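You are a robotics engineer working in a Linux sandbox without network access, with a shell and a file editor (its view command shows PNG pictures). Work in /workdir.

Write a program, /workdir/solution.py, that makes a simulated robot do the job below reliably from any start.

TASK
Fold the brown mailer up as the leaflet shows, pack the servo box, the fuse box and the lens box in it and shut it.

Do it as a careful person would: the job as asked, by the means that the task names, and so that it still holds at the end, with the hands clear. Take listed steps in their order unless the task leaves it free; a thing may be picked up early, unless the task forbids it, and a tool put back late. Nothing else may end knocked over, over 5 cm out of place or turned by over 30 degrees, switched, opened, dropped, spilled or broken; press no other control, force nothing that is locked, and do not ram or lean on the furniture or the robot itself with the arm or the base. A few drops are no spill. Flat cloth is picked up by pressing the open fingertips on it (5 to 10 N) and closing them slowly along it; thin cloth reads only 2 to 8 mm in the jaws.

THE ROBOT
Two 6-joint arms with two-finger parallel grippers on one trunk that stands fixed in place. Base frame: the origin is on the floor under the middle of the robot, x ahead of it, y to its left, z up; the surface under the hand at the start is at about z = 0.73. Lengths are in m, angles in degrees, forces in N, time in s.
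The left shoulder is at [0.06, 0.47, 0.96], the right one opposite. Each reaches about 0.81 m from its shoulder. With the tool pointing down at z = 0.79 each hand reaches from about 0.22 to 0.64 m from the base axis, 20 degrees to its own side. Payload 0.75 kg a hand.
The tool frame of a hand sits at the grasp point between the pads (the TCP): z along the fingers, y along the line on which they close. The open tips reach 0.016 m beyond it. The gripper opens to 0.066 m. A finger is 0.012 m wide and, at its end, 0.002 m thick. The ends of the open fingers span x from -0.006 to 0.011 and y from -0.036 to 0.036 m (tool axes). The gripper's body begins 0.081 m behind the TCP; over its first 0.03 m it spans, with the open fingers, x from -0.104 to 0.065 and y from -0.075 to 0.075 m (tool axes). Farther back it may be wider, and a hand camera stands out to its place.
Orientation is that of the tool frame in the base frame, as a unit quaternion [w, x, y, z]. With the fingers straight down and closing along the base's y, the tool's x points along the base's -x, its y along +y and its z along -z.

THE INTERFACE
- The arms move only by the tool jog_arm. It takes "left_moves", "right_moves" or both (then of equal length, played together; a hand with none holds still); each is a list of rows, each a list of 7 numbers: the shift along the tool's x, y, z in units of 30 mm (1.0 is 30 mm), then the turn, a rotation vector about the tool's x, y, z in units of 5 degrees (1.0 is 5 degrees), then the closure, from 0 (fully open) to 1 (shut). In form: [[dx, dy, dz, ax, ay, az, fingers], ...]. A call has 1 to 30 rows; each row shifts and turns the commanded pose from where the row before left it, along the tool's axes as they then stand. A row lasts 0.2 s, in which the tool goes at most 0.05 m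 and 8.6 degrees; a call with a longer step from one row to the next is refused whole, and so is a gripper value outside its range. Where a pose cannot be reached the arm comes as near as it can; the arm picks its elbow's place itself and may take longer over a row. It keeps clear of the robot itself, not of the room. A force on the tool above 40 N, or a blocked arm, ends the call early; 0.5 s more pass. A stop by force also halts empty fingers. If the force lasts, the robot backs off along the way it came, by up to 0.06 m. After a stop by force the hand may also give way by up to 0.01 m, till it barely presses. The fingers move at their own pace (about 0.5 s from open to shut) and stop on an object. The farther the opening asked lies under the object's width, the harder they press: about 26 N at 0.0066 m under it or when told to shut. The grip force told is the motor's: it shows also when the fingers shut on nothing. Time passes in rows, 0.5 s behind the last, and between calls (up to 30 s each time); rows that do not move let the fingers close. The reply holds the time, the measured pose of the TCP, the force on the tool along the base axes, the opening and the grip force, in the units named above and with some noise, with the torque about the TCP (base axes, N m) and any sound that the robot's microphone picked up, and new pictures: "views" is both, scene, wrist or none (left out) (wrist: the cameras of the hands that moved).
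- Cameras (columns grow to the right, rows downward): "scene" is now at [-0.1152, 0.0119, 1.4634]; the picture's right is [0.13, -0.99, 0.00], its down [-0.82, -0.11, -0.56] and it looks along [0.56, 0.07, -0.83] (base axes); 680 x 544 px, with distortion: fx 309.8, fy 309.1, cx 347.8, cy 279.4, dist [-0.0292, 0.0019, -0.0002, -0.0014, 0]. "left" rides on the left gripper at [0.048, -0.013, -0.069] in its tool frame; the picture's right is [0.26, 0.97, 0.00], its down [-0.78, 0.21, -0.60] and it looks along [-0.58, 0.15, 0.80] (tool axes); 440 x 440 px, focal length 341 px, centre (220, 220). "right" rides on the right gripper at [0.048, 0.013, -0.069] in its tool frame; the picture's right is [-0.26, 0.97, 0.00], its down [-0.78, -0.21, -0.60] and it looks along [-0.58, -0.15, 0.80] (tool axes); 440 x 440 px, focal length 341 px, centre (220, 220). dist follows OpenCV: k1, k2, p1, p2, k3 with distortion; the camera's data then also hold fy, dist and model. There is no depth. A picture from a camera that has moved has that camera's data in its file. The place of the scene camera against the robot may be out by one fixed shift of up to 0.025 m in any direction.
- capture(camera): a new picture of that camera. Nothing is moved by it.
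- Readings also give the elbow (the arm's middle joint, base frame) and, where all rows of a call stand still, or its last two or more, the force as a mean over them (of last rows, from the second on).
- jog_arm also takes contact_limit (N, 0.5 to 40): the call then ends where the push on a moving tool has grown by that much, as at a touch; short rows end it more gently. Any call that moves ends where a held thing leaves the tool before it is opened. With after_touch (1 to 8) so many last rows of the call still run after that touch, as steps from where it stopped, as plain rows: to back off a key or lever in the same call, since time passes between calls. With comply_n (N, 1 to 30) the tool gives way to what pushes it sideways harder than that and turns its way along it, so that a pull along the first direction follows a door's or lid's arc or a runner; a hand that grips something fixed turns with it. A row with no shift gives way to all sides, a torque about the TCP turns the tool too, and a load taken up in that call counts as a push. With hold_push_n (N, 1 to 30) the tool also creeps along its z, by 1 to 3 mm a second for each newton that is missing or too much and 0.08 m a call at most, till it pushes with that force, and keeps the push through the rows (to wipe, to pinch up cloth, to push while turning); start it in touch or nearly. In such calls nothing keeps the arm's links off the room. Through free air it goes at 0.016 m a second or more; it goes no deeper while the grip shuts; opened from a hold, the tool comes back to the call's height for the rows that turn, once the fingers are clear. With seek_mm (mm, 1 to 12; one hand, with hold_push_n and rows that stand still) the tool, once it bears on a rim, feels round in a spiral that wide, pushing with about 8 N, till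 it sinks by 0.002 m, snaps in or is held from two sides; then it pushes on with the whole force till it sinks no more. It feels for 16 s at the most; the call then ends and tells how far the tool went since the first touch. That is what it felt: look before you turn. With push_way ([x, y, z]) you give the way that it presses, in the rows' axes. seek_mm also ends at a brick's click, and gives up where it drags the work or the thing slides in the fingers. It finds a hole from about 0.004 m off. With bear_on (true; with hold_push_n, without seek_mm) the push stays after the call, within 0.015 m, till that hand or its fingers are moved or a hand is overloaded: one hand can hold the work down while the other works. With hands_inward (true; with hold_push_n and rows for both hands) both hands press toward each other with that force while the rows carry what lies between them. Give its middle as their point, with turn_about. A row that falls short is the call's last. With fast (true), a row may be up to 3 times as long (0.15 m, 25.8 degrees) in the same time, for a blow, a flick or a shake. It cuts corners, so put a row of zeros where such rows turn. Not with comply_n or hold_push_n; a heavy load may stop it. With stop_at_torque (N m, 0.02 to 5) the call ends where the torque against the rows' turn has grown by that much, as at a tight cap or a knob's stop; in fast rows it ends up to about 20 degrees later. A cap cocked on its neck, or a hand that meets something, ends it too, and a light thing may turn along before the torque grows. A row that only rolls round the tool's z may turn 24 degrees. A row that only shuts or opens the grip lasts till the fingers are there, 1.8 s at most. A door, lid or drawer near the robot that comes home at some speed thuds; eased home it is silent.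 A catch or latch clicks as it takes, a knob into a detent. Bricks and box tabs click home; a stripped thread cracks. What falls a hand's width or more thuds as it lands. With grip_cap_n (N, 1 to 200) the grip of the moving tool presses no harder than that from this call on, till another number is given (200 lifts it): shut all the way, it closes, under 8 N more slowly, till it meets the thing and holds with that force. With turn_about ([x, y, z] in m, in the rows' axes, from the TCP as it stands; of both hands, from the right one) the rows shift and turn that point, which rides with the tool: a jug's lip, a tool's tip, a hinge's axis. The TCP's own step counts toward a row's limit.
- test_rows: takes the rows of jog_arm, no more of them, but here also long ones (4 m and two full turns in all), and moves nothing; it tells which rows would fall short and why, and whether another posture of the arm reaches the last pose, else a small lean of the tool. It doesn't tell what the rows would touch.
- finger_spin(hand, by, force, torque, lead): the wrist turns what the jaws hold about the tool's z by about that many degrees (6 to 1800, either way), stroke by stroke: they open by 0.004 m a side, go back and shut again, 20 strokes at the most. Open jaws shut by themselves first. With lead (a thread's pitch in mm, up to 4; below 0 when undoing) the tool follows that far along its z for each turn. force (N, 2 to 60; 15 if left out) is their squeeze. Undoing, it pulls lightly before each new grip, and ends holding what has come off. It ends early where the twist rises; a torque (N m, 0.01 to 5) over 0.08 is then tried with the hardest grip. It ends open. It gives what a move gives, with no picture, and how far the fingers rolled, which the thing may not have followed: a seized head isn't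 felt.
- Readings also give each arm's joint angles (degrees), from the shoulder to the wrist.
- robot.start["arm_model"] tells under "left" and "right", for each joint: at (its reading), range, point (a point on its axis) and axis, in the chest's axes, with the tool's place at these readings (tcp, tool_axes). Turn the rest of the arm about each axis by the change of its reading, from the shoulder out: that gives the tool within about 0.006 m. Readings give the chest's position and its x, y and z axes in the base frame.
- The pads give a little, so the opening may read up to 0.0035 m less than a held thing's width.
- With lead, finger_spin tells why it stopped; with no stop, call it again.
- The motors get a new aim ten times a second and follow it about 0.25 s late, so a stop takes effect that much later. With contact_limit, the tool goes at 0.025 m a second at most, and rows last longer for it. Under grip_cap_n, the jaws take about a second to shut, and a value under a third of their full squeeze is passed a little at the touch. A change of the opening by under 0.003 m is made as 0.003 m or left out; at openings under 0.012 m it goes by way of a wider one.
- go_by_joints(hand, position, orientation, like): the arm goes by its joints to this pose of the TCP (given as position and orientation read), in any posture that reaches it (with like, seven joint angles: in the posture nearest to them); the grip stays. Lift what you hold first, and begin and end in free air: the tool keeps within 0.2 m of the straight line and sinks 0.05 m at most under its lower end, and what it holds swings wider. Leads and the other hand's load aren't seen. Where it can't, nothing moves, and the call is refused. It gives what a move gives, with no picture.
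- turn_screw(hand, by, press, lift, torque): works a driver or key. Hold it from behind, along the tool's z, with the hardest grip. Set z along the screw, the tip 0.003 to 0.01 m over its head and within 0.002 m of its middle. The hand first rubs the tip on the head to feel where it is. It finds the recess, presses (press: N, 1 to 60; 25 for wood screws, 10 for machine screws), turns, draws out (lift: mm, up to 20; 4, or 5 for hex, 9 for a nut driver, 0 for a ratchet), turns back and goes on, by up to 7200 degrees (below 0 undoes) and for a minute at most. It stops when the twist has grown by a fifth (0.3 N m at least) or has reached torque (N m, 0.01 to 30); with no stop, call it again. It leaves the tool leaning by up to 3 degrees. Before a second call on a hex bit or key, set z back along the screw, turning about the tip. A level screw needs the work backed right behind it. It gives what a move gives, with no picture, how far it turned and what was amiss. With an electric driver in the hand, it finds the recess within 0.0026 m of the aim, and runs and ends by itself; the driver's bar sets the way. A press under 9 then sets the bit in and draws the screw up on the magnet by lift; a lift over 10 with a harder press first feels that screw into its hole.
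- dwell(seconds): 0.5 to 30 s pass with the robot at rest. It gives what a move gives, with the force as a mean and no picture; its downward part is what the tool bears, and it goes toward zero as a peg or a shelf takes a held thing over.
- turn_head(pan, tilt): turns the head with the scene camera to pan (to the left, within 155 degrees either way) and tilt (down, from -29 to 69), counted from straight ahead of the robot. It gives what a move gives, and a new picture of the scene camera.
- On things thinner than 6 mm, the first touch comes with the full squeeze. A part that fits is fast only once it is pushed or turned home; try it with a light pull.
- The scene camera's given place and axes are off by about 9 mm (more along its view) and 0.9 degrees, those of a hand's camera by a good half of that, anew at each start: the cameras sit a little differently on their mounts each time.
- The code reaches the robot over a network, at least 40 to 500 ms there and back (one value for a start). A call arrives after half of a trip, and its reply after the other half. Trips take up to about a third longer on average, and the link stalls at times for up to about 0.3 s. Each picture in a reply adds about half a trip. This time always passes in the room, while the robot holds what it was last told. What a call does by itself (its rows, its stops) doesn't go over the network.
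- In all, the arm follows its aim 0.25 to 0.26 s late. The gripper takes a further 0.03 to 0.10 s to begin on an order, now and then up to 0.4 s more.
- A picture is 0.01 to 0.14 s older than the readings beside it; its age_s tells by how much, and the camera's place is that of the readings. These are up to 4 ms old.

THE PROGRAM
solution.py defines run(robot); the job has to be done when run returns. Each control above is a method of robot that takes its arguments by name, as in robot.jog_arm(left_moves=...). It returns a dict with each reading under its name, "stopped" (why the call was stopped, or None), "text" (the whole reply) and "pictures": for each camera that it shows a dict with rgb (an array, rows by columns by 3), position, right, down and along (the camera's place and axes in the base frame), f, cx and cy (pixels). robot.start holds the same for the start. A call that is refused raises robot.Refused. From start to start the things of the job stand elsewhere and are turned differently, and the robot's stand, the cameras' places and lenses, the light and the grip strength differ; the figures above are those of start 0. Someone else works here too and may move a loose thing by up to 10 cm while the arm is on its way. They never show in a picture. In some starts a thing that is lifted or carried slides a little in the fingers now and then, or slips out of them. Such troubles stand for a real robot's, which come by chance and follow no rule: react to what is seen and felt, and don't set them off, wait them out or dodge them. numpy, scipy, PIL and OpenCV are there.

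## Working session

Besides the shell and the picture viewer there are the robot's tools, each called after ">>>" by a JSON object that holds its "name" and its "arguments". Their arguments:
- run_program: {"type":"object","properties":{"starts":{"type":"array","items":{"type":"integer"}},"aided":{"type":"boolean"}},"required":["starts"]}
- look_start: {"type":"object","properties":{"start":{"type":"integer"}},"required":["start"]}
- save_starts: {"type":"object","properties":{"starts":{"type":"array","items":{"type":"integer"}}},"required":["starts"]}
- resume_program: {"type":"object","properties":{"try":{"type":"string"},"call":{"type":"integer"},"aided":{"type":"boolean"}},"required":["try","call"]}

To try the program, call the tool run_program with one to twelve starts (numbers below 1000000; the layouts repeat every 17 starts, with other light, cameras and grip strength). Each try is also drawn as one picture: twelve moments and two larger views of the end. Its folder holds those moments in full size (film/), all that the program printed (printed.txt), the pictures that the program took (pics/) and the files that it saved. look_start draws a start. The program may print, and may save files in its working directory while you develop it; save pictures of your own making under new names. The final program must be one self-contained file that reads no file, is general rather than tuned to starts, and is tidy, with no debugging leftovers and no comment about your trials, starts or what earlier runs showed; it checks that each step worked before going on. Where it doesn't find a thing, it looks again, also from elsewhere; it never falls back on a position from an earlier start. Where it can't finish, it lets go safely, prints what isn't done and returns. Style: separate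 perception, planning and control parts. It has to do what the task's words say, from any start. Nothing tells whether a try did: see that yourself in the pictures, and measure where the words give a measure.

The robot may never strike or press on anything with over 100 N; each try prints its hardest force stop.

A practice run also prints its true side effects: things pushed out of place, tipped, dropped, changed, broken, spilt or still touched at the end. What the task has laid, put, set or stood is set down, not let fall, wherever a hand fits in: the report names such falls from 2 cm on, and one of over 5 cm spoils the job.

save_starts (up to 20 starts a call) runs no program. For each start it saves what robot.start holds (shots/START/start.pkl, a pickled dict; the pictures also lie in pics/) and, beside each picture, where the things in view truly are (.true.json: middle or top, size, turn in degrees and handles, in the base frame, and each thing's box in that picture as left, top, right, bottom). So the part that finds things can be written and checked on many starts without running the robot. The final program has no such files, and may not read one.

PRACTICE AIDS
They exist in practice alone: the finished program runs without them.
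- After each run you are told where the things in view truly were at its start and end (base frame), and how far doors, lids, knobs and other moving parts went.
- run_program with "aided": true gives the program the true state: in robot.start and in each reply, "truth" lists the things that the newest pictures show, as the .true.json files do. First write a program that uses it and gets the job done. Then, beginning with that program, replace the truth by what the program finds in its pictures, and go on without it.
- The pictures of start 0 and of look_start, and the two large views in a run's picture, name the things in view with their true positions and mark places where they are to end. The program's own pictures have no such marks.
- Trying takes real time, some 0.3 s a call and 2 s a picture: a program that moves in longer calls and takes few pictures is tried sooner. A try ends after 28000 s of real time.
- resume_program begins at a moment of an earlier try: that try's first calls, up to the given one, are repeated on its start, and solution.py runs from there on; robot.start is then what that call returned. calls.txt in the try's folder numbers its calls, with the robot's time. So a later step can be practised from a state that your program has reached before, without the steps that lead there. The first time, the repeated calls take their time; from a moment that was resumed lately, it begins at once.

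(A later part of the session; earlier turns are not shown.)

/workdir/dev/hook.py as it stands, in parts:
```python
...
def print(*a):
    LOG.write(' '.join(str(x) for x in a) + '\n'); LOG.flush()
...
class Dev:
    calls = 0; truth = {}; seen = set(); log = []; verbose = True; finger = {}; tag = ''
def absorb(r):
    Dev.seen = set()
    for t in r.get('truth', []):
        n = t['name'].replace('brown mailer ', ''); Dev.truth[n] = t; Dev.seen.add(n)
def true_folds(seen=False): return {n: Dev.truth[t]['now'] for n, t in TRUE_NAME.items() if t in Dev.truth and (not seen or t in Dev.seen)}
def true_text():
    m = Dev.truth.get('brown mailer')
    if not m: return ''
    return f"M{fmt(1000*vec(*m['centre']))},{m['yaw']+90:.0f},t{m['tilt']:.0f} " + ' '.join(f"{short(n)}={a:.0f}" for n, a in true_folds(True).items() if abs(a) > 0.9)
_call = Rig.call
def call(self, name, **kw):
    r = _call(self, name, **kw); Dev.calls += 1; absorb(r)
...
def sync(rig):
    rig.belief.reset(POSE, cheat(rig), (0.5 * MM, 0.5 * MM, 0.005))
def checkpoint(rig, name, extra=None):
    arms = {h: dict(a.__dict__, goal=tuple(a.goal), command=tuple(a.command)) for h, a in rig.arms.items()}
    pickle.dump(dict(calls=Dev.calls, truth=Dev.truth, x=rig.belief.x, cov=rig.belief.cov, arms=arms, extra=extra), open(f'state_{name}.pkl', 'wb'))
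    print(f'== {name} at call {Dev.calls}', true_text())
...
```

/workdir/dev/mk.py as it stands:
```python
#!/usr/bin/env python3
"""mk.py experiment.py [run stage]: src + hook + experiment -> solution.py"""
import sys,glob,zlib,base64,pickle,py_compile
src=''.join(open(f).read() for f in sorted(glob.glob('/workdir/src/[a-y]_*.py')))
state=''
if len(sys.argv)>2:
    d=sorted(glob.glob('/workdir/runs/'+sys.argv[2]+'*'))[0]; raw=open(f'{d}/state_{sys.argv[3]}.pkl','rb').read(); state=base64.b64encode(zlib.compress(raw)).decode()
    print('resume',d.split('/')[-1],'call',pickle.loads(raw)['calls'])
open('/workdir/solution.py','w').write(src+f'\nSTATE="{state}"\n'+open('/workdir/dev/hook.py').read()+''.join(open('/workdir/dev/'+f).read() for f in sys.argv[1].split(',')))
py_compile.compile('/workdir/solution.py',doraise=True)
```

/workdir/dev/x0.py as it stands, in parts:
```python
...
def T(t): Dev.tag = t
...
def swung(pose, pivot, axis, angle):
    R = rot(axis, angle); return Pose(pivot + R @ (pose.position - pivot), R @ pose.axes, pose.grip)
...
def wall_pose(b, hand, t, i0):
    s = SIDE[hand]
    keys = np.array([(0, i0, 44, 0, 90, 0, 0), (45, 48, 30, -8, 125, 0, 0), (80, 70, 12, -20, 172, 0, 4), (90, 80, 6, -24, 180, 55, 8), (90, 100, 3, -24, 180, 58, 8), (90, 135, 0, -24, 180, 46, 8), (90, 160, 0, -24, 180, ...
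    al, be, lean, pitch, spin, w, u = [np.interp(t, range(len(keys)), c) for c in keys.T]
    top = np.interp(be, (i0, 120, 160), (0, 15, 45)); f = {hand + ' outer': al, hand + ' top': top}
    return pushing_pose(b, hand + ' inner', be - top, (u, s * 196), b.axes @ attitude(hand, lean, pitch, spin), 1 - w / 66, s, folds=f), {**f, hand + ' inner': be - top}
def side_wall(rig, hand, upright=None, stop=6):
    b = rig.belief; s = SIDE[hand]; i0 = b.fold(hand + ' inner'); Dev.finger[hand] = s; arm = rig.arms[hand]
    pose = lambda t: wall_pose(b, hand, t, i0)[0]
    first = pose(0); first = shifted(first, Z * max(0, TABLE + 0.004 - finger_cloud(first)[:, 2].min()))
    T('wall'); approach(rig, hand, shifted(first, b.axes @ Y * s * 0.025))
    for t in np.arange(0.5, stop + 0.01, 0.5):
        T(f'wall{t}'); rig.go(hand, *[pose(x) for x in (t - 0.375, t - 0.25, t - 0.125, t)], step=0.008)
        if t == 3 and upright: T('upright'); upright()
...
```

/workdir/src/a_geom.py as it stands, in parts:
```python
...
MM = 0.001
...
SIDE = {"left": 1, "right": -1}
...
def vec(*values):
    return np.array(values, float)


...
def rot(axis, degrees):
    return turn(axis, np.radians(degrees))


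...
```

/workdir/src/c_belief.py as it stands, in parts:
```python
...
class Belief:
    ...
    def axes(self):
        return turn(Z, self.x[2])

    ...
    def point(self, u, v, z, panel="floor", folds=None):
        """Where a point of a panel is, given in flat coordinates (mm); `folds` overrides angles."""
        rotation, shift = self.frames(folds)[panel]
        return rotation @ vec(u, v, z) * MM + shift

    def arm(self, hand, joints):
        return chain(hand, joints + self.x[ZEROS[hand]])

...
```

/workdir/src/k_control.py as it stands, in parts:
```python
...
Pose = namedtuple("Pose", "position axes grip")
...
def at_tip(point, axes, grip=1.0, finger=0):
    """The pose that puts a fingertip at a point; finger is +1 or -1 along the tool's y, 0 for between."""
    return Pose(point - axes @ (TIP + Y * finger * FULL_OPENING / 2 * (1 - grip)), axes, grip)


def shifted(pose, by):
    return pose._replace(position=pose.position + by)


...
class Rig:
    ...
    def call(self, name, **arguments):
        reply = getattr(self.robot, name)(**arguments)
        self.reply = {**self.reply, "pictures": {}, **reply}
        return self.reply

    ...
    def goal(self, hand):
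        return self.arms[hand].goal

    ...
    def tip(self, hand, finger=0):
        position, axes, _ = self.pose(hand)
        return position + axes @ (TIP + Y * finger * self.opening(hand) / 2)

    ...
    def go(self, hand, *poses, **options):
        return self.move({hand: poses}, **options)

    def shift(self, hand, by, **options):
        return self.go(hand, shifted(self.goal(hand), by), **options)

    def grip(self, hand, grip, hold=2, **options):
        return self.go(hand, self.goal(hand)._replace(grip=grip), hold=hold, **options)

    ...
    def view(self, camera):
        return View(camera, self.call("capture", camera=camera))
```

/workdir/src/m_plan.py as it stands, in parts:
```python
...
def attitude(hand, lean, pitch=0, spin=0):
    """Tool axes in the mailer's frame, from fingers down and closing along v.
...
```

>>> {"name": "resume_program", "arguments": {"try": "051_start4", "call": 234, "aided": true}}

```text
start 4: the program ran to its end; ended at 565 s after 18 calls; force stops 0; side effects: mailer left front ear is still touched; mailer left back ear is still touched; picture: runs/052_start4/film.png
truly, at the start (base frame, m): brown mailer middle [0.306, 0.06, 0.731], turned -89.0 degrees; servo box middle [0.438, -0.231, 0.739], turned -18.0 degrees; brown mailer inside top [0.31, 0.06, 0.733], turned -89.0 degrees; fuse box middle [0.296, 0.344, 0.739], turned -11.0 degrees; lens box middle [0.403, 0.298, 0.739], turned 87.0 degrees; brown mailer right outer wall middle [0.307, -0.063, 0.731], turned to -0.0 degrees (shut 90.0, open 0.0); brown mailer right wall top middle [0.307, -0.096, 0.731], turned to 0.0 degrees (shut 90.0, open 0.0); brown mailer right back ear middle [0.392, -0.054, 0.731], turned to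 0.0 degrees (shut 90.0, open 0.0); brown mailer right inner wall middle [0.308, -0.129, 0.731], turned to 0.0 degrees (shut 90.0, open 0.0); brown mailer left back ear middle [0.39, 0.175, 0.731], turned to 0.0 degrees (shut 90.0, open 0.0); brown mailer right front ear middle [0.222, -0.056, 0.731], turned to -0.0 degrees (shut 90.0, open 0.0); brown mailer left inner wall middle [0.304, 0.248, 0.731], turned to 0.0 degrees (shut 90.0, open 0.0); brown mailer left wall top middle [0.305, 0.215, 0.731], turned to 0.0 degrees (shut 90.0, open 0.0); brown mailer right lid wing middle [0.478, -0.043, 0.731], turned to 0.0 degrees (shut 90.0, open 0.0); brown mailer back wall middle [0.392, 0.06, 0.731], turned to -0.0 degrees (shut 90.0, open 0.0); brown mailer left outer wall middle [0.305, 0.183, 0.731], turned to -0.0 degrees (shut 90.0, open 0.0)
truly, at the end (base frame, m): brown mailer middle [0.394, 0.01, 0.731], turned -82.0 degrees; brown mailer inside top [0.398, 0.011, 0.733], turned -82.0 degrees; fuse box middle [0.296, 0.344, 0.739], turned -11.0 degrees; lens box middle [0.403, 0.298, 0.739], turned 87.0 degrees; brown mailer left back ear middle [0.413, 0.099, 0.759], turned to 101.1 degrees (shut 90.0, open 0.0); brown mailer right wall top middle [0.408, -0.082, 0.793], turned to 48.8 degrees (shut 90.0, open 0.0); brown mailer left front ear middle [0.349, 0.093, 0.761], turned to 94.1 degrees (shut 90.0, open 0.0); brown mailer right inner wall middle [0.405, -0.061, 0.773], turned to 92.5 degrees (shut 90.0, open 0.0); brown mailer right front ear middle [0.375, -0.083, 0.761], turned to 89.8 degrees (shut 90.0, open 0.0); brown mailer right outer wall middle [0.408, -0.083, 0.761], turned to 87.9 degrees (shut 90.0, open 0.0); brown mailer left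 outer wall middle [0.377, 0.132, 0.732], turned to 0.3 degrees (shut 90.0, open 0.0); brown mailer left lid wing middle [0.441, 0.122, 0.846], turned to 0.1 degrees (shut 90.0, open 0.0); brown mailer right lid wing middle [0.47, -0.083, 0.846], turned to 1.8 degrees (shut 90.0, open 0.0); brown mailer left wall top middle [0.372, 0.165, 0.732], turned to -0.2 degrees (shut 90.0, open 0.0); brown mailer back wall middle [0.449, 0.018, 0.761], turned to 91.6 degrees (shut 90.0, open 0.0); brown mailer front wall middle [0.337, 0.002, 0.761], turned to 87.5 degrees (shut 90.0, open 0.0)
truly, parts that move: brown mailer right outer wall turns from 90 (shut) to 0 (open) degrees: -0 at the start, -0 to 90.5 on the way, 87.9 at the end; brown mailer right wall top turns from 90 (shut) to 0 (open) degrees: 0 at the start, 0 to 98.4 on the way, 48.8 at the end; brown mailer right back ear turns from 90 (shut) to 0 (open) degrees: 0 at the start, 0 to 0 on the way, 0 at the end; brown mailer right inner wall turns from 90 (shut) to 0 (open) degrees: 0 at the start, 0 to 143.5 on the way, 92.5 at the end; brown mailer left back ear turns from 90 (shut) to 0 (open) degrees: 0 at the start, 0 to 102.2 on the way, 101.1 at the end; brown mailer right front ear turns from 90 (shut) to 0 (open) degrees: -0 at the start, -0 to 90 on the way, 89.8 at the end; brown mailer left inner wall turns from 90 (shut) to 0 (open) degrees: 0 at the start, 0 to 0 on the way, 0 at the end; brown mailer left wall top turns from 90 (shut) to 0 (open) degrees: 0 at the start, -0.2 to 0 on the way, -0.2 at the end
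```

```bash
cd /workdir; bash dev/L
```

```text
/workdir/runs/052_start4
#235  M393,10,8 f=87 b=92 lfe=94 lbe=101 rfe=88 ro=82 rt=98 ri=1
#236 off r:8,-92,110 e4,-4,-2 F0,-0,-4 w0.0/26 M393,10,8 f=87 b=92 lfe=94 lbe=102 rfe=88 ro=78 rt=73 ri=35
#237 off M393,10,8 f=87 b=92 lfe=94 lbe=102 rfe=88 ro=78 rt=73 ri=35 scene
#238 over r:11,-59,60 e3,-1,-1 F1,0,4 w59.6/0 M393,10,8 f=87 b=92 lfe=94 lbe=102 rfe=88 ro=78 rt=68 ri=44
#239 roll125 r:12,-60,51 e4,-0,2 F-4,-5,7 w54.4/0 M393,10,8 f=87 b=92 lfe=94 lbe=102 rfe=88 ro=80 rt=52 ri=73
#240 roll140 r:12,-60,48 e3,5,6 F0,1,9 w43.6/0 M393,10,8 f=87 b=92 lfe=94 lbe=102 rfe=88 ro=82 rt=43 ri=85
#241 roll155 r:12,-66,43 e3,5,8 F-2,-2,11 w32.2/2 M393,10,8 f=87 b=92 lfe=94 lbe=101 rfe=89 ro=86 rt=35 ri=104
#242 roll168 r:12,-70,42 e3,7,11 F-3,-1,16 w25.6/24 M393,10,8 f=87 b=92 lfe=94 lbe=101 rfe=89 ro=87 rt=26 ri=118
== R at call 242 M393,10,8 f=87 b=92 lfe=94 lbe=101 rfe=89 ro=87 rt=26 ri=118
#243 pinch r:13,-75,42 e2,6,12 F-9,-7,18 w18.6/30 M394,10,8 f=87 b=91 lfe=94 lbe=101 rfe=90 ro=90 rt=5 ri=144
#244 pinch r:14,-77,42 e3,5,12 F-8,-10,16 w16.0/22 M394,10,8 f=87 b=90 lfe=94 lbe=101 rfe=90 ro=90 rt=18 ri=138
#245 pinch M394,10,8 f=87 b=90 lfe=94 lbe=101 rfe=90 ro=90 rt=18 ri=138 right
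== S2 at call 245 M394,10,8 f=87 b=90 lfe=94 lbe=101 rfe=90 ro=90 rt=18 ri=138
#246 down r:14,-85,36 e4,1,8 F2,1,23 w8.0/21 M394,10,8 f=87 b=90 lfe=94 lbe=101 rfe=90 ro=90 rt=59 ri=120
#247 down r:14,-85,35 e4,1,7 F3,4,32 w8.4/21 M394,10,8 f=87 b=92 lfe=94 lbe=101 rfe=90 ro=90 rt=63 ri=117
#248 open r:14,-85,35 e4,1,5 F-0,0,-1 w8.2/21 M394,10,8 f=87 b=92 lfe=94 lbe=101 rfe=90 ro=90 rt=63 ri=116
#249 open r:15,-76,36 e5,1,5 F-2,-2,0 w26.4/0 M394,10,8 f=87 b=92 lfe=94 lbe=101 rfe=90 ro=89 rt=57 ri=106
#250 open r:-14,-76,82 e1,0,-2 F4,6,-3 w26.2/0 M394,10,8 f=87 b=92 lfe=94 lbe=101 rfe=90 ro=89 rt=53 ri=98
#251 open M394,10,8 f=88 b=92 lfe=94 lbe=101 rfe=90 ro=88 rt=49 ri=93
#252 open M394,10,8 f=88 b=92 lfe=94 lbe=101 rfe=90 ro=88 rt=49 ri=93 right
```

```bash
cd /workdir; grep -n -A22 "^def ear_hold_pose" runs/043*/solution.py | cut -c1-220; tail -14 runs/043*/solution.py | cut -c1-200; cat runs/050*/log.txt | cut -c1-200 | head -30
```

```text
965:def ear_hold_pose(b, hand, share, lean=52, spin=90, over=14, skew=14):
966-    s = SIDE[hand]; axes = b.axes @ attitude(hand, lean, 0, spin) @ rot(vec(0.956, 0, 0.292), -s * skew)
967-    folds = {w: b.fold(w) + share * (92 - b.fold(w)) for w in ('front', 'back')}
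968-    f, k = (b.point(sign * 103.3, s * 133, 1.5, f'{hand} {w} ear', folds) for sign, w in ((-1, 'front'), (1, 'back')))
969-    width = min(FULL_OPENING, abs((k - f) @ axes[:, 1]) - 14 * MM)
970-    flank = TIP + vec(np.sign(spin) * (5.75 + 0.3 * over), 0, -over) * MM
971-    return Pose((f + k) / 2 - axes @ flank, axes, 1 - width / FULL_OPENING), flank
972-def hold_ears(rig, hand, force=12):
973-    b = rig.belief.copy(); T('ears'); Dev.finger[hand] = 0; arm = rig.arms[hand]
974-    first, arm.pusher = ear_hold_pose(b, hand, 0)
975-    approach(rig, hand, shifted(first, Z * 0.012)); rig.go(hand, shifted(first, -rig.lag(hand) * (1, 1, 0)), step=0.004)
976-    arm.push = -Z * 6; rig.go(hand, first, hold=1)
977-    rig.go(hand, *[ear_hold_pose(b, hand, x)[0] for x in np.arange(0.1, 0.61, 0.1)], step=0.002)
978-    arm.push = -Z * force; rig.go(hand, rig.goal(hand), hold=1); look(rig)
979-    return [shifted(ear_hold_pose(b, hand, x)[0], b.axes @ X * 0.002 * (x - 0.6) / 0.5) for x in np.arange(0.7, 1.11, 0.1)]
980-def true_box(name):
981-    t = Dev.truth[name + ' box']; return vec(*t['centre'][:2], TABLE), t['yaw']
982-def pick(rig, hand, name, across, tilt, spin_near):
983-    c, yaw = true_box(name); s = SIDE[hand]; T('pick'); Dev.finger[hand] = 0
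984-    yaw = yaw + (90 if across == 'long' else 0)
985-    yaw = -s * spin_near + wrap(yaw + s * spin_near, 180)
986-    axes = rot(Z, yaw) @ DOWN @ rot(Y, tilt)
987-    pose = at_tip(c + Z * 0.007, axes, 0.0)
    pose = at_tip(c + Z * 0.007, axes, 0.0)
    rig.go(hand, *rig.swing(hand, shifted(pose, Z * 0.10)), shifted(pose, Z * 0.03)); rig.go(hand, shifted(pose, -rig.lag(hand) * (1, 1, 0)), step=0.01)
    rig.grip(hand, 1.0, hold=3, grip_cap_n=15); rig.shift(hand, Z * 0.03, step=0.015)
def put(rig, hand, pose, high, width):
    T('put'); rig.go(hand, shifted(rig.goal(hand), Z * (TABLE + high - rig.tip(hand)[2])))
    top = shifted(pose, Z * (TABLE + high - (pose.position + pose.axes @ TIP)[2])); rig.go(hand, *rig.swing(hand, top))
    rig.go(hand, pose, step=0.012); rig.grip(hand, 1 - (width + 8) / 66, grip_cap_n=200); rig.go(hand, top._replace(grip=rig.goal(hand).grip))
def main(rig, extra):
    up = hold_ears(rig, 'left'); retire(rig, 'right'); Dev.verbose = False
    look(rig); pick(rig, 'right', 'servo', 'short', 0, 0); put(rig, 'right', at_tip(vec(0.54, -0.2, TABLE + 0.006), rig.goal('right').axes), 0.04, 36)
    rig.shift('right', Z * 0.1); Dev.verbose = True
    look(rig); checkpoint(rig, 'H', [tuple(p) for p in up]); side_wall(rig, 'right', up); checkpoint(rig, 'S1'); sync(rig)
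    T('pinch'); rig.go('right', at_tip(rig.belief.point(8, -89.7, 30), rig.goal('right').axes, 0.75)); rig.grip('right', 1.0, hold=3); rig.call('dwell', seconds=5)
    checkpoint(rig, 'S2'); rig.view('left')
#185 ears l:-2,74,77 e-1,-1,-0 F-4,4,4 w65.6/0 M390,6,732,6,t0 lfe=94 lbe=89 li=23 rfe=97 rbe=88 ri=20
#186 ears l:2,74,67 e1,-1,2 F-4,3,4 w65.6/0 M390,6,732,6,t0 lfe=94 lbe=89 li=23 rfe=97 rbe=88 ri=20
#187 ears l:5,76,65 e6,1,0 F6,-2,9 w65.0/0 M390,6,732,6,t0 lfe=93 lbe=89 li=23 rfe=97 rbe=88 ri=20
#188 ears l:2,74,58 e3,-1,1 F-3,3,12 w30.0/0 M390,6,732,6,t0 lfe=94 lbe=91 li=23 rfe=97 rbe=88 ri=20
#189 ears l:2,74,57 e3,-1,1 F4,-3,17 w29.2/0 M390,6,731,6,t0 lfe=94 lbe=91 li=23 rfe=97 rbe=88 ri=20
#190 ears M390,6,731,6,t0 lfe=94 lbe=91 li=23 rfe=97 rbe=88 ri=20 scene
#191 ears r:-10,-220,175 e-0,0,-2 F1,1,-4 w66.0/0 M390,6,731,6,t0 f=74 b=77 l=-1 lfe=95 lbe=91 li=23 rw=5
== H at call 211 M389,13,731,6,t0 lfe=106 lbe=98 lw=-2 rfe=96 rbe=90 rw=5 ro=90 rt=17 ri=56
   near l:lw=4
#212 upright l:-3,72,45 e-2,-1,-3 F-7,6,18 w9.6/0 M390,13,731,6,t0 lfe=94 lbe=97 rfe=96 rbe=90 rw=-4 ro=90 rt=17 ri=57
#213 upright M390,13,731,6,t0 lfe=94 lbe=97 rfe=96 rbe=90 rw=-4 ro=90 rt=17 ri=57 scene
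#214 wall3.5 r:10,-52,74 e2,4,3 F-4,-5,5 w55.2/0 M390,13,731,6,t0 lfe=94 lbe=97 rfe=96 rbe=90 rw=-4 ro=90 rt=17 ri=67
#215 wall4.0 r:10,-51,67 e2,4,2 F-3,-5,5 w58.4/1 M390,13,731,6,t0 lfe=94 lbe=98 rfe=96 rbe=90 rw=-4 ro=90 rt=17 ri=77
#216 wall4.5 r:10,-54,57 e1,3,3 F-3,-5,4 w52.4/0 M390,13,731,6,t0 lfe=94 lbe=98 rfe=96 rbe=90 rw=-3 ro=90 rt=17 ri=95
#217 wall5.0 r:11,-54,51 e2,8,8 F-3,-5,9 w46.2/0 M390,13,731,6,t0 lfe=94 lbe=98 rfe=95 rbe=90 rw=-4 ro=90 rt=15 ri=104
#218 wall5.5 r:10,-57,44 e1,9,7 F0,2,6 w37.2/2 M390,12,731,6,t0 lfe=94 lbe=98 rfe=91 rbe=90 rw=-3 ro=90 rt=16 ri=115
#219 wall6.0 r:10,-61,44 e1,11,12 F-2,3,14 w30.6/17 M390,11,731,5,t0 lfe=94 lbe=97 rfe=90 rbe=90 rw=-3 ro=90 rt=18 ri=116
== S1 at call 219 M390,11,731,5,t0 lfe=94 lbe=97 rfe=90 rbe=90 rw=-3 ro=90 rt=18 ri=116
#220 pinch r:15,-64,44 e4,11,13 F-3,-6,13 w28.8/26 M390,11,731,5,t0 lfe=94 lbe=97 rfe=89 rbe=90 rw=-3 ro=90 rt=20 ri=116
#221 pinch r:15,-65,44 e4,11,13 F-3,-5,12 w27.8/31 M390,11,731,5,t0 lfe=94 lbe=97 rfe=89 rbe=90 rw=-3 ro=90 rt=21 ri=116
== S2 at call 221 M390,11,731,5,t0 lfe=94 lbe=97 rfe=89 rbe=90 rw=-3 ro=90 rt=21 ri=116
#222 light r:15,-64,44 e4,11,13 F-3,-4,12 w29.6/5 M390,11,731,5,t0 lfe=94 lbe=98 rfe=89 rbe=90 rw=-3 ro=90 rt=22 ri=113
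#223 light r:15,-64,44 e4,11,12 F5,9,2 w29.8/5 M390,11,731,5,t0 lfe=94 lbe=98 rfe=89 rbe=90 rw=-3 ro=90 rt=22 ri=113
#224 hard r:15,-65,44 e4,10,12 F3,7,2 w28.4/11 M390,11,731,5,t0 lfe=94 lbe=98 rfe=89 rbe=90 rw=-3 ro=90 rt=22 ri=115
#225 roll r:15,-66,42 e4,9,13 F-5,-5,14 w28.2/15 M390,11,731,5,t0 lfe=94 lbe=98 rfe=90 rbe=90 rw=-3 ro=90 rt=27 ri=114
#226 down r:15,-67,42 e4,9,14 F7,10,14 w27.2/12 M390,11,731,5,t0 lfe=95 lbe=98 rfe=89 rbe=90 rw=-3 ro=90 rt=27 ri=113
#227 down r:15,-68,41 e3,9,12 F6,7,30 w26.0/12 M390,11,731,5,t0 lfe=95 lbe=97 rfe=89 rbe=90 rw=-3 ro=89 rt=31 ri=113
== S3 at call 227 M390,11,731,5,t0 lfe=95 lbe=97 rfe=89 rbe=90 rw=-3 ro=89 rt=31 ri=113
#228 down M390,11,731,5,t0 lfe=95 lbe=97 rfe=89 rbe=90 rw=-3 ro=89 rt=31 ri=113 left
```

```bash
cd /workdir; cat > dev/x3.py <<'E'
def main(rig, extra):
    up = [Pose(*p) for p in extra]; h = 'right'; b = rig.belief; arm = rig.arms[h]; Dev.verbose = False
    def upright():
        Dev.verbose = True; rig.go('left', *up[:2], step=0.002, hold=2); checkpoint(rig, 'U0')
        for k in range(6):
            rig.view('right'); t = true_folds(); f, k_ = t['front'], t['back']; print('   f,b', f, k_, Dev.seen & {'front wall', 'back wall'})
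            if abs(f - 88) < 1.3 and abs(k_ - 88) < 1.3: break
            g = rig.goal('left'); dw = 0.86 * (176 - f - k_) * 0.7; pivot = rig.tip('left')
            g = swung(g, pivot, b.axes @ Y, np.clip(-(k_ - f) * 1.2, -6, 6))
            rig.go('left', shifted(g, -Z * dw * 0.42 * MM)._replace(grip=min(1, g.grip + dw / 66)), step=0.002, step_angle=2, hold=2)
        checkpoint(rig, 'U')
    side_wall(rig, 'right', upright); checkpoint(rig, 'S1'); sync(rig)
    def pinch(z=30): return at_tip(b.point(10, -89.7, z), b.axes @ attitude(h, 0, -24, 180), 1.0)
    T('pinch'); rig.go(h, pinch()._replace(grip=0.75), hold=2); rig.go(h, pinch(), hold=10); rig.view('right'); checkpoint(rig, 'S2')
    for f in (14, 28): T('down'); rig.arms[h].push = -Z * f; rig.go(h, pinch(28), hold=5)
    arm.push = np.zeros(3); T('open'); rig.go(h, pinch()); rig.grip(h, 0.6); rig.shift(h, -rig.goal(h).axes[:, 2] * 0.06); rig.call('dwell', seconds=4); rig.view('right')
E
python3 dev/mk.py x0.py,x3.py 043 H
```

```text
resume 043_start4 call 203
```

>>> {"name": "resume_program", "arguments": {"try": "043_start4", "call": 203, "aided": true}}

```text
start 4: the program ran to its end; ended at 494 s after 17 calls; force stops 0; side effects: mailer right inner is still touched; mailer left front ear is still touched; mailer left back ear is still touched; picture: runs/053_start4/film.png
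truly, at the start (base frame, m): brown mailer middle [0.306, 0.06, 0.731], turned -89.0 degrees; servo box middle [0.438, -0.231, 0.739], turned -18.0 degrees; brown mailer inside top [0.31, 0.06, 0.733], turned -89.0 degrees; fuse box middle [0.296, 0.344, 0.739], turned -11.0 degrees; lens box middle [0.403, 0.298, 0.739], turned 87.0 degrees; brown mailer right outer wall middle [0.307, -0.063, 0.731], turned to -0.0 degrees (shut 90.0, open 0.0); brown mailer right wall top middle [0.307, -0.096, 0.731], turned to 0.0 degrees (shut 90.0, open 0.0); brown mailer right back ear middle [0.392, -0.054, 0.731], turned to 0.0 degrees (shut 90.0, open 0.0); brown mailer right inner wall middle [0.308, -0.129, 0.731], turned to 0.0 degrees (shut 90.0, open 0.0); brown mailer left back ear middle [0.39, 0.175, 0.731], turned to 0.0 degrees (shut 90.0, open 0.0); brown mailer right front ear middle [0.222, -0.056, 0.731], turned to -0.0 degrees (shut 90.0, open 0.0); brown mailer left inner wall middle [0.304, 0.248, 0.731], turned to 0.0 degrees (shut 90.0, open 0.0); brown mailer left wall top middle [0.305, 0.215, 0.731], turned to 0.0 degrees (shut 90.0, open 0.0); brown mailer right lid wing middle [0.478, -0.043, 0.731], turned to 0.0 degrees (shut 90.0, open 0.0); brown mailer back wall middle [0.392, 0.06, 0.731], turned to -0.0 degrees (shut 90.0, open 0.0); brown mailer left outer wall middle [0.305, 0.183, 0.731], turned to -0.0 degrees (shut 90.0, open 0.0)
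truly, at the end (base frame, m): brown mailer middle [0.391, 0.011, 0.731], turned -83.0 degrees; brown mailer inside top [0.395, 0.011, 0.733], turned -83.0 degrees; fuse box middle [0.296, 0.344, 0.739], turned -11.0 degrees; lens box middle [0.403, 0.298, 0.739], turned 87.0 degrees; brown mailer right wall top middle [0.402, -0.08, 0.794], turned to 15.2 degrees (shut 90.0, open 0.0); brown mailer right inner wall middle [0.399, -0.051, 0.803], turned to 61.9 degrees (shut 90.0, open 0.0); brown mailer left back ear middle [0.412, 0.098, 0.759], turned to 104.5 degrees (shut 90.0, open 0.0); brown mailer left front ear middle [0.347, 0.093, 0.761], turned to 96.6 degrees (shut 90.0, open 0.0); brown mailer right outer wall middle [0.403, -0.082, 0.761], turned to 90.4 degrees (shut 90.0, open 0.0); brown mailer right lid wing middle [0.458, -0.085, 0.846], turned to 1.1 degrees (shut 90.0, open 0.0); brown mailer right back ear middle [0.433, -0.075, 0.759], turned to 90.0 degrees (shut 90.0, open 0.0); brown mailer right front ear middle [0.369, -0.08, 0.761], turned to 96.7 degrees (shut 90.0, open 0.0); brown mailer left outer wall middle [0.375, 0.133, 0.732], turned to 0.3 degrees (shut 90.0, open 0.0); brown mailer left lid wing middle [0.433, 0.121, 0.846], turned to 0.1 degrees (shut 90.0, open 0.0); brown mailer back wall middle [0.446, 0.018, 0.761], turned to 91.1 degrees (shut 90.0, open 0.0); brown mailer front wall middle [0.334, 0.004, 0.761], turned to 87.8 degrees (shut 90.0, open 0.0)
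truly, parts that move: brown mailer right outer wall turns from 90 (shut) to 0 (open) degrees: -0 at the start, -0 to 92.9 on the way, 90.4 at the end; brown mailer right wall top turns from 90 (shut) to 0 (open) degrees: 0 at the start, -0.6 to 15.2 on the way, 15.2 at the end; brown mailer right back ear turns from 90 (shut) to 0 (open) degrees: 0 at the start, 0 to 104.8 on the way, 90 at the end; brown mailer right inner wall turns from 90 (shut) to 0 (open) degrees: 0 at the start, 0 to 61.9 on the way, 61.9 at the end; brown mailer left back ear turns from 90 (shut) to 0 (open) degrees: 0 at the start, 0 to 104.5 on the way, 104.5 at the end; brown mailer right front ear turns from 90 (shut) to 0 (open) degrees: -0 at the start, -0 to 101.1 on the way, 96.7 at the end; brown mailer left inner wall turns from 90 (shut) to 0 (open) degrees: 0 at the start, 0 to 23.3 on the way, 23.3 at the end; brown mailer left wall top turns from 90 (shut) to 0 (open) degrees: 0 at the start, -0.2 to 0 on the way, -0.2 at the end
FAILED
```

```bash
cd /workdir; bash dev/L
```

```text
/workdir/runs/053_start4
#212 upright l:5,69,52 e1,-1,1 F-4,3,19 w18.8/0 M391,10,7 lfe=93 lbe=98 rfe=99 rbe=105 ro=92 rt=15 ri=60
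== U0 at call 212 M391,10,7 lfe=93 lbe=98 rfe=99 rbe=105 ro=92 rt=15 ri=60
#213 upright M391,10,7 lfe=93 lbe=98 rfe=99 rbe=105 ro=92 rt=15 ri=60 right
   f,b 75.5 77.4 set()
#214 upright l:6,68,47 e1,-1,2 F3,-3,17 w3.6/0 M391,11,7 lfe=92 lbe=100 rfe=97 rbe=93 ro=90 rt=15 ri=61
#215 upright M391,11,7 lfe=92 lbe=100 rfe=97 rbe=93 ro=90 rt=15 ri=61 right
   f,b 75.5 77.4 set()
#216 upright l:6,65,45 e2,-4,6 F3,-2,19 w0.0/25 M391,11,7 lfe=95 lbe=103 rfe=97 rbe=90 rw=2 ro=90 rt=15 ri=62
#217 upright M391,11,7 lfe=95 lbe=103 rfe=97 rbe=90 rw=2 ro=90 rt=15 ri=62 right
   f,b 75.5 77.4 set()
#218 upright l:6,64,45 e2,-5,12 F-2,2,23 w0.0/26 M391,11,7 b=91 lfe=96 lbe=104 rfe=97 rbe=90 rw=2 ro=90 rt=15 ri=62
#219 upright M391,11,7 b=91 lfe=96 lbe=104 rfe=97 rbe=90 ro=90 rt=15 ri=62 right
   f,b 75.5 91.0 {'back wall'}
#220 upright l:6,64,45 e2,-5,15 F-2,0,21 w0.0/26 M391,11,7 b=91 lfe=97 lbe=104 rfe=97 rbe=90 ro=90 rt=15 ri=62 left hand out of reach, approached as far as the arm can: row 1 (row 1: joint 6 at its end (1 is at the shoul
Traceback (most recent call last):
  File "solution.py", line 792, in run
    try: main(rig, extra)
         ~~~~^^^^^^^^^^^^
  File "solution.py", line 1027, in main
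    side_wall(rig, 'right', upright); checkpoint(rig, 'S1'); sync(rig)
    ~~~~~~~~~^^^^^^^^^^^^^^^^^^^^^^^
  File "solution.py", line 964, in side_wall
    if t == 3 and upright: T('upright'); upright()
                                         ~~~~~~~^^
  File "solution.py", line 1025, in upright
    rig.go('left', shifted(g, -Z * dw * 0.42 * MM)._replace(grip=min(1, g.grip + dw / 66)), step=0.002, step_angle=2, hold=2)
    ~~~~~~^^^^^^^^^^^^^^^^^^^^^^^^^^^^^^^^^^^^^^^^^^^^^^^^^^^^^^^^^^^^^^^^^^^^^^^^^^^^^^^^^^^^^^^^^^^^^^^^^^^^^^^^^^^^^^^^^^^
  File "solution.py", line 642, in go
    return self.move({hand: poses}, **options)
           ~~~~~~~~~^^^^^^^^^^^^^^^^^^^^^^^^^^
  File "solution.py", line 810, in move
    return _move(self, paths, *a, **kw)
  File "solution.py", line 631, in move
    raise Failure(f"a move was cut short: {reply['stopped'] or 'out of reach'}")
<run_path>.Failure: a move was cut short: out of reach
```

```bash
cd /workdir; python3 - <<'E'
s=open('dev/hook.py').read()
s=s.replace("""Dev.truth[n] = t; Dev.seen.add(n)
""","""Dev.truth[n] = t; Dev.seen.add(n)
    m = Dev.truth.get('brown mailer')
    for w, sign in (('front', -1), ('back', 1)):
        ears = [Dev.truth[f'{s} {w} ear'] for s in SIDE if f'{s} {w} ear' in Dev.seen]
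        if m and ears and w + ' wall' not in Dev.seen and Dev.truth.get(w + ' wall', {}).get('now', 0) > 30:
            a = np.mean([vec(*e['axis']) * np.sign(e['axis'][2]) for e in ears], 0); u = rot(Z, m['yaw'] + 90) @ X
            Dev.truth[w + ' wall'] = dict(Dev.truth[w + ' wall'], now=round(float(np.degrees(np.arctan2(a[2], sign * a @ u))), 1)); Dev.derived.add(w + ' wall')
""").replace("    Dev.seen = set()\n","    Dev.seen = set(); Dev.derived = set()\n").replace("(not seen or t in Dev.seen)","(not seen or t in Dev.seen | Dev.derived)").replace("seen = set(); log","seen = set(); derived = set(); log")
open('dev/hook.py','w').write(s)
E
cat > dev/x3.py <<'E'
def main(rig, extra):
    h = 'right'; b = rig.belief; arm = rig.arms[h]; Dev.finger[h] = -1
    for k in range(6):
        t = true_folds(); f, k_ = t['front'], t['back']; print('   f,b', f, k_)
        if abs(f - 88) < 1.5 and abs(k_ - 88) < 1.5: break
        g = rig.goal('left'); dw = 0.86 * (176 - f - k_) * 0.7; pivot = rig.tip('left')
        g = swung(g, pivot, b.axes @ Y, np.clip(-(k_ - f) * 1.2, -6, 6))
        rig.go('left', shifted(g, -Z * dw * 0.42 * MM)._replace(grip=min(1, g.grip + dw / 66)), step=0.002, step_angle=2, hold=2)
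    checkpoint(rig, 'U')
    pose = lambda t: wall_pose(b, h, t, 20)[0]
    for t in np.arange(3.5, 6.01, 0.5):
        T(f'wall{t}'); rig.go(h, *[pose(x) for x in (t - 0.375, t - 0.25, t - 0.125, t)], step=0.008)
    checkpoint(rig, 'S1'); sync(rig)
    def pinch(z=30): return at_tip(b.point(10, -89.7, z), b.axes @ attitude(h, 0, -24, 180), 1.0)
    T('pinch'); rig.go(h, pinch()._replace(grip=0.75), hold=2); rig.go(h, pinch(), hold=10); rig.view('right'); checkpoint(rig, 'S2')
    for f in (14, 28): T('down'); rig.arms[h].push = -Z * f; rig.go(h, pinch(28), hold=5)
    arm.push = np.zeros(3); T('open'); rig.go(h, pinch()); rig.grip(h, 0.6); rig.shift(h, -rig.goal(h).axes[:, 2] * 0.06); rig.call('dwell', seconds=4); rig.view('right')
E
python3 dev/mk.py x0.py,x3.py 053 U0
```

```text
resume 053_start4 call 212
```

>>> {"name": "resume_program", "arguments": {"try": "053_start4", "call": 212, "aided": true}}

```text
start 4: the program ran to its end; ended at 492 s after 3 calls; force stops 0; side effects: mailer right inner is still touched; mailer left front ear is still touched; mailer left back ear is still touched; picture: runs/054_start4/film.png
truly, at the start (base frame, m): brown mailer middle [0.306, 0.06, 0.731], turned -89.0 degrees; servo box middle [0.438, -0.231, 0.739], turned -18.0 degrees; brown mailer inside top [0.31, 0.06, 0.733], turned -89.0 degrees; fuse box middle [0.296, 0.344, 0.739], turned -11.0 degrees; lens box middle [0.403, 0.298, 0.739], turned 87.0 degrees; brown mailer right outer wall middle [0.307, -0.063, 0.731], turned to -0.0 degrees (shut 90.0, open 0.0); brown mailer right wall top middle [0.307, -0.096, 0.731], turned to 0.0 degrees (shut 90.0, open 0.0); brown mailer right back ear middle [0.392, -0.054, 0.731], turned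 to 0.0 degrees (shut 90.0, open 0.0); brown mailer right inner wall middle [0.308, -0.129, 0.731], turned to 0.0 degrees (shut 90.0, open 0.0); brown mailer left back ear middle [0.39, 0.175, 0.731], turned to 0.0 degrees (shut 90.0, open 0.0); brown mailer right front ear middle [0.222, -0.056, 0.731], turned to -0.0 degrees (shut 90.0, open 0.0); brown mailer left inner wall middle [0.304, 0.248, 0.731], turned to 0.0 degrees (shut 90.0, open 0.0); brown mailer left wall top middle [0.305, 0.215, 0.731], turned to 0.0 degrees (shut 90.0, open 0.0); brown mailer right lid wing middle [0.478, -0.043, 0.731], turned to 0.0 degrees (shut 90.0, open 0.0); brown mailer back wall middle [0.392, 0.06, 0.731], turned to -0.0 degrees (shut 90.0, open 0.0); brown mailer left outer wall middle [0.305, 0.183, 0.731], turned to -0.0 degrees (shut 90.0, open 0.0)
truly, at the end (base frame, m): brown mailer middle [0.391, 0.011, 0.731], turned -83.0 degrees; brown mailer inside top [0.395, 0.011, 0.733], turned -83.0 degrees; fuse box middle [0.296, 0.344, 0.739], turned -11.0 degrees; lens box middle [0.403, 0.298, 0.739], turned 87.0 degrees; brown mailer right wall top middle [0.402, -0.08, 0.794], turned to 15.6 degrees (shut 90.0, open 0.0); brown mailer right inner wall middle [0.399, -0.051, 0.803], turned to 61.6 degrees (shut 90.0, open 0.0); brown mailer left back ear middle [0.413, 0.1, 0.761], turned to 100.1 degrees (shut 90.0, open 0.0); brown mailer left front ear middle [0.346, 0.094, 0.761], turned to 92.6 degrees (shut 90.0, open 0.0); brown mailer right outer wall middle [0.402, -0.082, 0.761], turned to 90.5 degrees (shut 90.0, open 0.0); brown mailer right back ear middle [0.434, -0.073, 0.761], turned to 94.0 degrees (shut 90.0, open 0.0); brown mailer right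 lid wing middle [0.463, -0.085, 0.846], turned to 4.9 degrees (shut 90.0, open 0.0); brown mailer right front ear middle [0.368, -0.08, 0.761], turned to 96.7 degrees (shut 90.0, open 0.0); brown mailer left outer wall middle [0.375, 0.133, 0.732], turned to 0.3 degrees (shut 90.0, open 0.0); brown mailer left lid wing middle [0.439, 0.121, 0.846], turned to 0.1 degrees (shut 90.0, open 0.0); brown mailer back wall middle [0.448, 0.018, 0.761], turned to 87.9 degrees (shut 90.0, open 0.0); brown mailer front wall middle [0.333, 0.003, 0.761], turned to 86.5 degrees (shut 90.0, open 0.0)
truly, parts that move: brown mailer right outer wall turns from 90 (shut) to 0 (open) degrees: -0 at the start, -0 to 92.9 on the way, 90.5 at the end; brown mailer right wall top turns from 90 (shut) to 0 (open) degrees: 0 at the start, -0.6 to 15.6 on the way, 15.6 at the end; brown mailer right back ear turns from 90 (shut) to 0 (open) degrees: 0 at the start, 0 to 104.8 on the way, 94 at the end; brown mailer right inner wall turns from 90 (shut) to 0 (open) degrees: 0 at the start, 0 to 61.6 on the way, 61.6 at the end; brown mailer left back ear turns from 90 (shut) to 0 (open) degrees: 0 at the start, 0 to 100.1 on the way, 100.1 at the end; brown mailer right front ear turns from 90 (shut) to 0 (open) degrees: -0 at the start, -0 to 101.1 on the way, 96.7 at the end; brown mailer left inner wall turns from 90 (shut) to 0 (open) degrees: 0 at the start, 0 to 23.3 on the way, 23.3 at the end; brown mailer left wall top turns from 90 (shut) to 0 (open) degrees: 0 at the start, -0.2 to 0 on the way, -0.2 at the end
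FAILED
```

```bash
cd /workdir; bash dev/L
```

```text
/workdir/runs/054_start4
   f,b 80.7 84.2
#213  l:6,68,50 e2,-1,2 F2,-2,18 w10.8/0 M391,11,7 f=85 b=86 lfe=93 lbe=100 rfe=97 rbe=98 ro=91 rt=16 ri=61
   f,b 84.8 86.5
#214  l:6,68,48 e2,-1,2 F2,-2,16 w8.2/0 M391,11,7 f=86 b=88 lfe=93 lbe=100 rfe=97 rbe=94 ro=90 rt=16 ri=62
   f,b 86.5 87.7
#215  l:6,68,48 e2,-1,3 F3,-3,15 w8.0/0 M391,11,7 f=86 b=88 lfe=93 lbe=100 rfe=97 rbe=94 ro=90 rt=16 ri=62 left hand out of reach, approached as far as the arm can: row 1 (row 1: joint 6 at its end (1 is at the should
Traceback (most recent call last):
  File "solution.py", line 798, in run
    try: main(rig, extra)
         ~~~~^^^^^^^^^^^^
  File "solution.py", line 1029, in main
    rig.go('left', shifted(g, -Z * dw * 0.42 * MM)._replace(grip=min(1, g.grip + dw / 66)), step=0.002, step_angle=2, hold=2)
    ~~~~~~^^^^^^^^^^^^^^^^^^^^^^^^^^^^^^^^^^^^^^^^^^^^^^^^^^^^^^^^^^^^^^^^^^^^^^^^^^^^^^^^^^^^^^^^^^^^^^^^^^^^^^^^^^^^^^^^^^^
  File "solution.py", line 642, in go
    return self.move({hand: poses}, **options)
           ~~~~~~~~~^^^^^^^^^^^^^^^^^^^^^^^^^^
  File "solution.py", line 816, in move
    return _move(self, paths, *a, **kw)
  File "solution.py", line 631, in move
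    raise Failure(f"a move was cut short: {reply['stopped'] or 'out of reach'}")
<run_path>.Failure: a move was cut short: out of reach
```

```bash
cd /workdir; sed -i 's/< 1.5 and abs(k_ - 88) < 1.5/< 2 and abs(k_ - 88) < 2/' dev/x3.py; python3 dev/mk.py x0.py,x3.py 053 U0
```

```text
resume 053_start4 call 212
```

>>> {"name": "resume_program", "arguments": {"try": "053_start4", "call": 212, "aided": true}}

```text
start 4: the program ran to its end; ended at 516 s after 18 calls; force stops 0; side effects: mailer left front ear is still touched; mailer left back ear is still touched; picture: runs/055_start4/film.png
truly, at the start (base frame, m): brown mailer middle [0.306, 0.06, 0.731], turned -89.0 degrees; servo box middle [0.438, -0.231, 0.739], turned -18.0 degrees; brown mailer inside top [0.31, 0.06, 0.733], turned -89.0 degrees; fuse box middle [0.296, 0.344, 0.739], turned -11.0 degrees; lens box middle [0.403, 0.298, 0.739], turned 87.0 degrees; brown mailer right outer wall middle [0.307, -0.063, 0.731], turned to -0.0 degrees (shut 90.0, open 0.0); brown mailer right wall top middle [0.307, -0.096, 0.731], turned to 0.0 degrees (shut 90.0, open 0.0); brown mailer right back ear middle [0.392, -0.054, 0.731], turned to 0.0 degrees (shut 90.0, open 0.0); brown mailer right inner wall middle [0.308, -0.129, 0.731], turned to 0.0 degrees (shut 90.0, open 0.0); brown mailer left back ear middle [0.39, 0.175, 0.731], turned to 0.0 degrees (shut 90.0, open 0.0); brown mailer right front ear middle [0.222, -0.056, 0.731], turned to -0.0 degrees (shut 90.0, open 0.0); brown mailer left inner wall middle [0.304, 0.248, 0.731], turned to 0.0 degrees (shut 90.0, open 0.0); brown mailer left wall top middle [0.305, 0.215, 0.731], turned to 0.0 degrees (shut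 90.0, open 0.0); brown mailer right lid wing middle [0.478, -0.043, 0.731], turned to 0.0 degrees (shut 90.0, open 0.0); brown mailer back wall middle [0.392, 0.06, 0.731], turned to -0.0 degrees (shut 90.0, open 0.0); brown mailer left outer wall middle [0.305, 0.183, 0.731], turned to -0.0 degrees (shut 90.0, open 0.0)
truly, at the end (base frame, m): brown mailer middle [0.391, 0.01, 0.732], turned -82.0 degrees; brown mailer inside top [0.395, 0.011, 0.733], turned -82.0 degrees; fuse box middle [0.296, 0.344, 0.739], turned -11.0 degrees; lens box middle [0.403, 0.298, 0.739], turned 87.0 degrees; brown mailer left back ear middle [0.412, 0.1, 0.76], turned to 99.5 degrees (shut 90.0, open 0.0); brown mailer right inner wall middle [0.406, -0.093, 0.795], turned to 75.4 degrees (shut 90.0, open 0.0); brown mailer left front ear middle [0.346, 0.094, 0.761], turned to 92.1 degrees (shut 90.0, open 0.0); brown mailer right front ear middle [0.371, -0.084, 0.761], turned to 88.9 degrees (shut 90.0, open 0.0); brown mailer right wall top middle [0.409, -0.12, 0.781], turned to 31.6 degrees (shut 90.0, open 0.0); brown mailer left outer wall middle [0.374, 0.132, 0.732], turned to 1.0 degrees (shut 90.0, open 0.0); brown mailer right outer wall middle [0.407, -0.101, 0.755], turned to 50.7 degrees (shut 90.0, open 0.0); brown mailer left lid wing middle [0.437, 0.121, 0.846], turned to 0.1 degrees (shut 90.0, open 0.0); brown mailer right lid wing middle [0.463, -0.084, 0.847], turned to 4.9 degrees (shut 90.0, open 0.0); brown mailer right back ear middle [0.436, -0.075, 0.761], turned to 87.8 degrees (shut 90.0, open 0.0); brown mailer back wall middle [0.448, 0.018, 0.761], turned to 88.5 degrees (shut 90.0, open 0.0); brown mailer front wall middle [0.334, 0.002,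 0.761], turned to 86.9 degrees (shut 90.0, open 0.0)
truly, parts that move: brown mailer right outer wall turns from 90 (shut) to 0 (open) degrees: -0 at the start, -0 to 91.6 on the way, 50.7 at the end; brown mailer right wall top turns from 90 (shut) to 0 (open) degrees: 0 at the start, 0 to 60.1 on the way, 31.6 at the end; brown mailer right back ear turns from 90 (shut) to 0 (open) degrees: 0 at the start, 0 to 104.8 on the way, 87.8 at the end; brown mailer right inner wall turns from 90 (shut) to 0 (open) degrees: 0 at the start, 0 to 139.2 on the way, 75.4 at the end; brown mailer left back ear turns from 90 (shut) to 0 (open) degrees: 0 at the start, 0 to 100.2 on the way, 99.5 at the end; brown mailer right front ear turns from 90 (shut) to 0 (open) degrees: -0 at the start, -0 to 99.1 on the way, 88.9 at the end; brown mailer left inner wall turns from 90 (shut) to 0 (open) degrees: 0 at the start, 0 to 0 on the way, 0 at the end; brown mailer left wall top turns from 90 (shut) to 0 (open) degrees: 0 at the start, -0.2 to 0 on the way, -0.2 at the end
```

```bash
cd /workdir; bash dev/L
```

```text
/workdir/runs/055_start4
   f,b 80.7 84.0
#213  l:7,68,50 e2,-2,2 F3,-3,16 w10.8/0 M391,11,7 f=85 b=86 lfe=93 lbe=100 rfe=97 rbe=98 ro=91 rt=16 ri=61
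   f,b 84.8 86.3
#214  l:6,68,48 e2,-2,2 F1,-1,15 w8.4/0 M391,11,7 f=86 b=88 lfe=93 lbe=100 rfe=97 rbe=94 ro=90 rt=16 ri=62
   f,b 86.5 87.9
== U at call 214 M391,11,7 f=86 b=88 lfe=93 lbe=100 rfe=97 rbe=94 ro=90 rt=16 ri=62
#215 wall3.5 r:10,-53,72 e1,2,1 F-4,-5,5 w55.4/0 M391,11,7 f=86 b=88 lfe=93 lbe=100 rfe=97 rbe=91 ro=90 rt=16 ri=71
#216 wall4.0 r:10,-52,67 e1,2,2 F-2,-4,4 w58.4/0 M391,11,7 f=86 b=88 lfe=93 lbe=100 rfe=97 rbe=90 ro=90 rt=16 ri=80
#217 wall4.5 r:10,-55,55 e1,2,2 F-2,-5,5 w51.6/0 M391,11,7 f=86 b=88 lfe=93 lbe=100 rfe=97 rbe=90 ro=90 rt=16 ri=99
#218 wall5.0 r:10,-60,44 e2,2,1 F-2,-6,4 w45.6/0 M391,11,7 f=86 b=88 lfe=93 lbe=100 rfe=94 rbe=89 ro=87 rt=15 ri=118
#219 wall5.5 r:10,-60,41 e1,6,4 F2,3,4 w37.2/1 M391,11,7 f=86 b=88 lfe=93 lbe=100 rfe=89 rbe=89 ro=86 rt=13 ri=124
#220 wall6.0 r:9,-68,34 e-0,6,2 F0,3,4 w27.8/1 M391,11,7 f=86 b=88 lfe=93 lbe=100 rfe=90 rbe=90 ro=90 rt=12 ri=139
== S1 at call 220 M391,11,7 f=86 b=88 lfe=93 lbe=100 rfe=90 rbe=90 ro=90 rt=12 ri=139
#221 pinch r:9,-77,33 e-1,4,3 F-8,-8,8 w17.8/8 M391,10,7 f=86 b=88 lfe=92 lbe=99 rfe=90 rbe=90 ro=90 rt=27 ri=134
#222 pinch r:12,-83,32 e1,2,2 F-6,-6,6 w10.0/20 M392,10,8 f=86 b=88 lfe=92 lbe=100 rfe=90 rbe=90 ro=90 rt=50 ri=125
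#223 pinch M392,10,8 f=86 b=88 lfe=92 lbe=100 rfe=90 rbe=90 ro=90 rt=50 ri=125 right
== S2 at call 223 M392,10,8 f=86 b=88 lfe=92 lbe=100 rfe=90 rbe=90 ro=90 rt=50 ri=125
#224 down r:12,-85,31 e1,1,3 F1,0,20 w8.0/27 M392,10,8 f=86 b=88 lfe=92 lbe=100 rfe=90 rbe=90 ro=90 rt=59 ri=121
#225 down r:12,-85,31 e2,1,3 F0,-0,31 w8.0/27 M392,10,8 f=86 b=88 lfe=92 lbe=99 rfe=90 rbe=90 ro=90 rt=60 ri=120
#226 open r:12,-85,31 e2,1,1 F-2,-2,-4 w8.0/27 M392,10,8 f=86 b=88 lfe=92 lbe=100 rfe=90 rbe=90 ro=90 rt=60 ri=119
#227 open r:13,-75,32 e2,2,2 F-1,-0,-4 w26.2/0 M392,11,8 f=87 b=88 lfe=92 lbe=100 rfe=89 rbe=89 ro=89 rt=47 ri=115
#228 open r:-14,-76,84 e0,1,-1 F4,6,-3 w26.0/0 M391,10,733,8,t1 f=87 b=88 lfe=92 lbe=100 lo=1 rfe=89 rbe=88 ro=51 rt=32 ri=76
#229 open M391,10,8 f=87 b=88 lfe=92 lbe=100 lo=1 rfe=89 rbe=88 ro=51 rt=32 ri=75
#230 open M391,10,8 f=87 b=88 lfe=92 lbe=100 lo=1 rfe=89 rbe=88 ro=51 rt=32 ri=75 right
```

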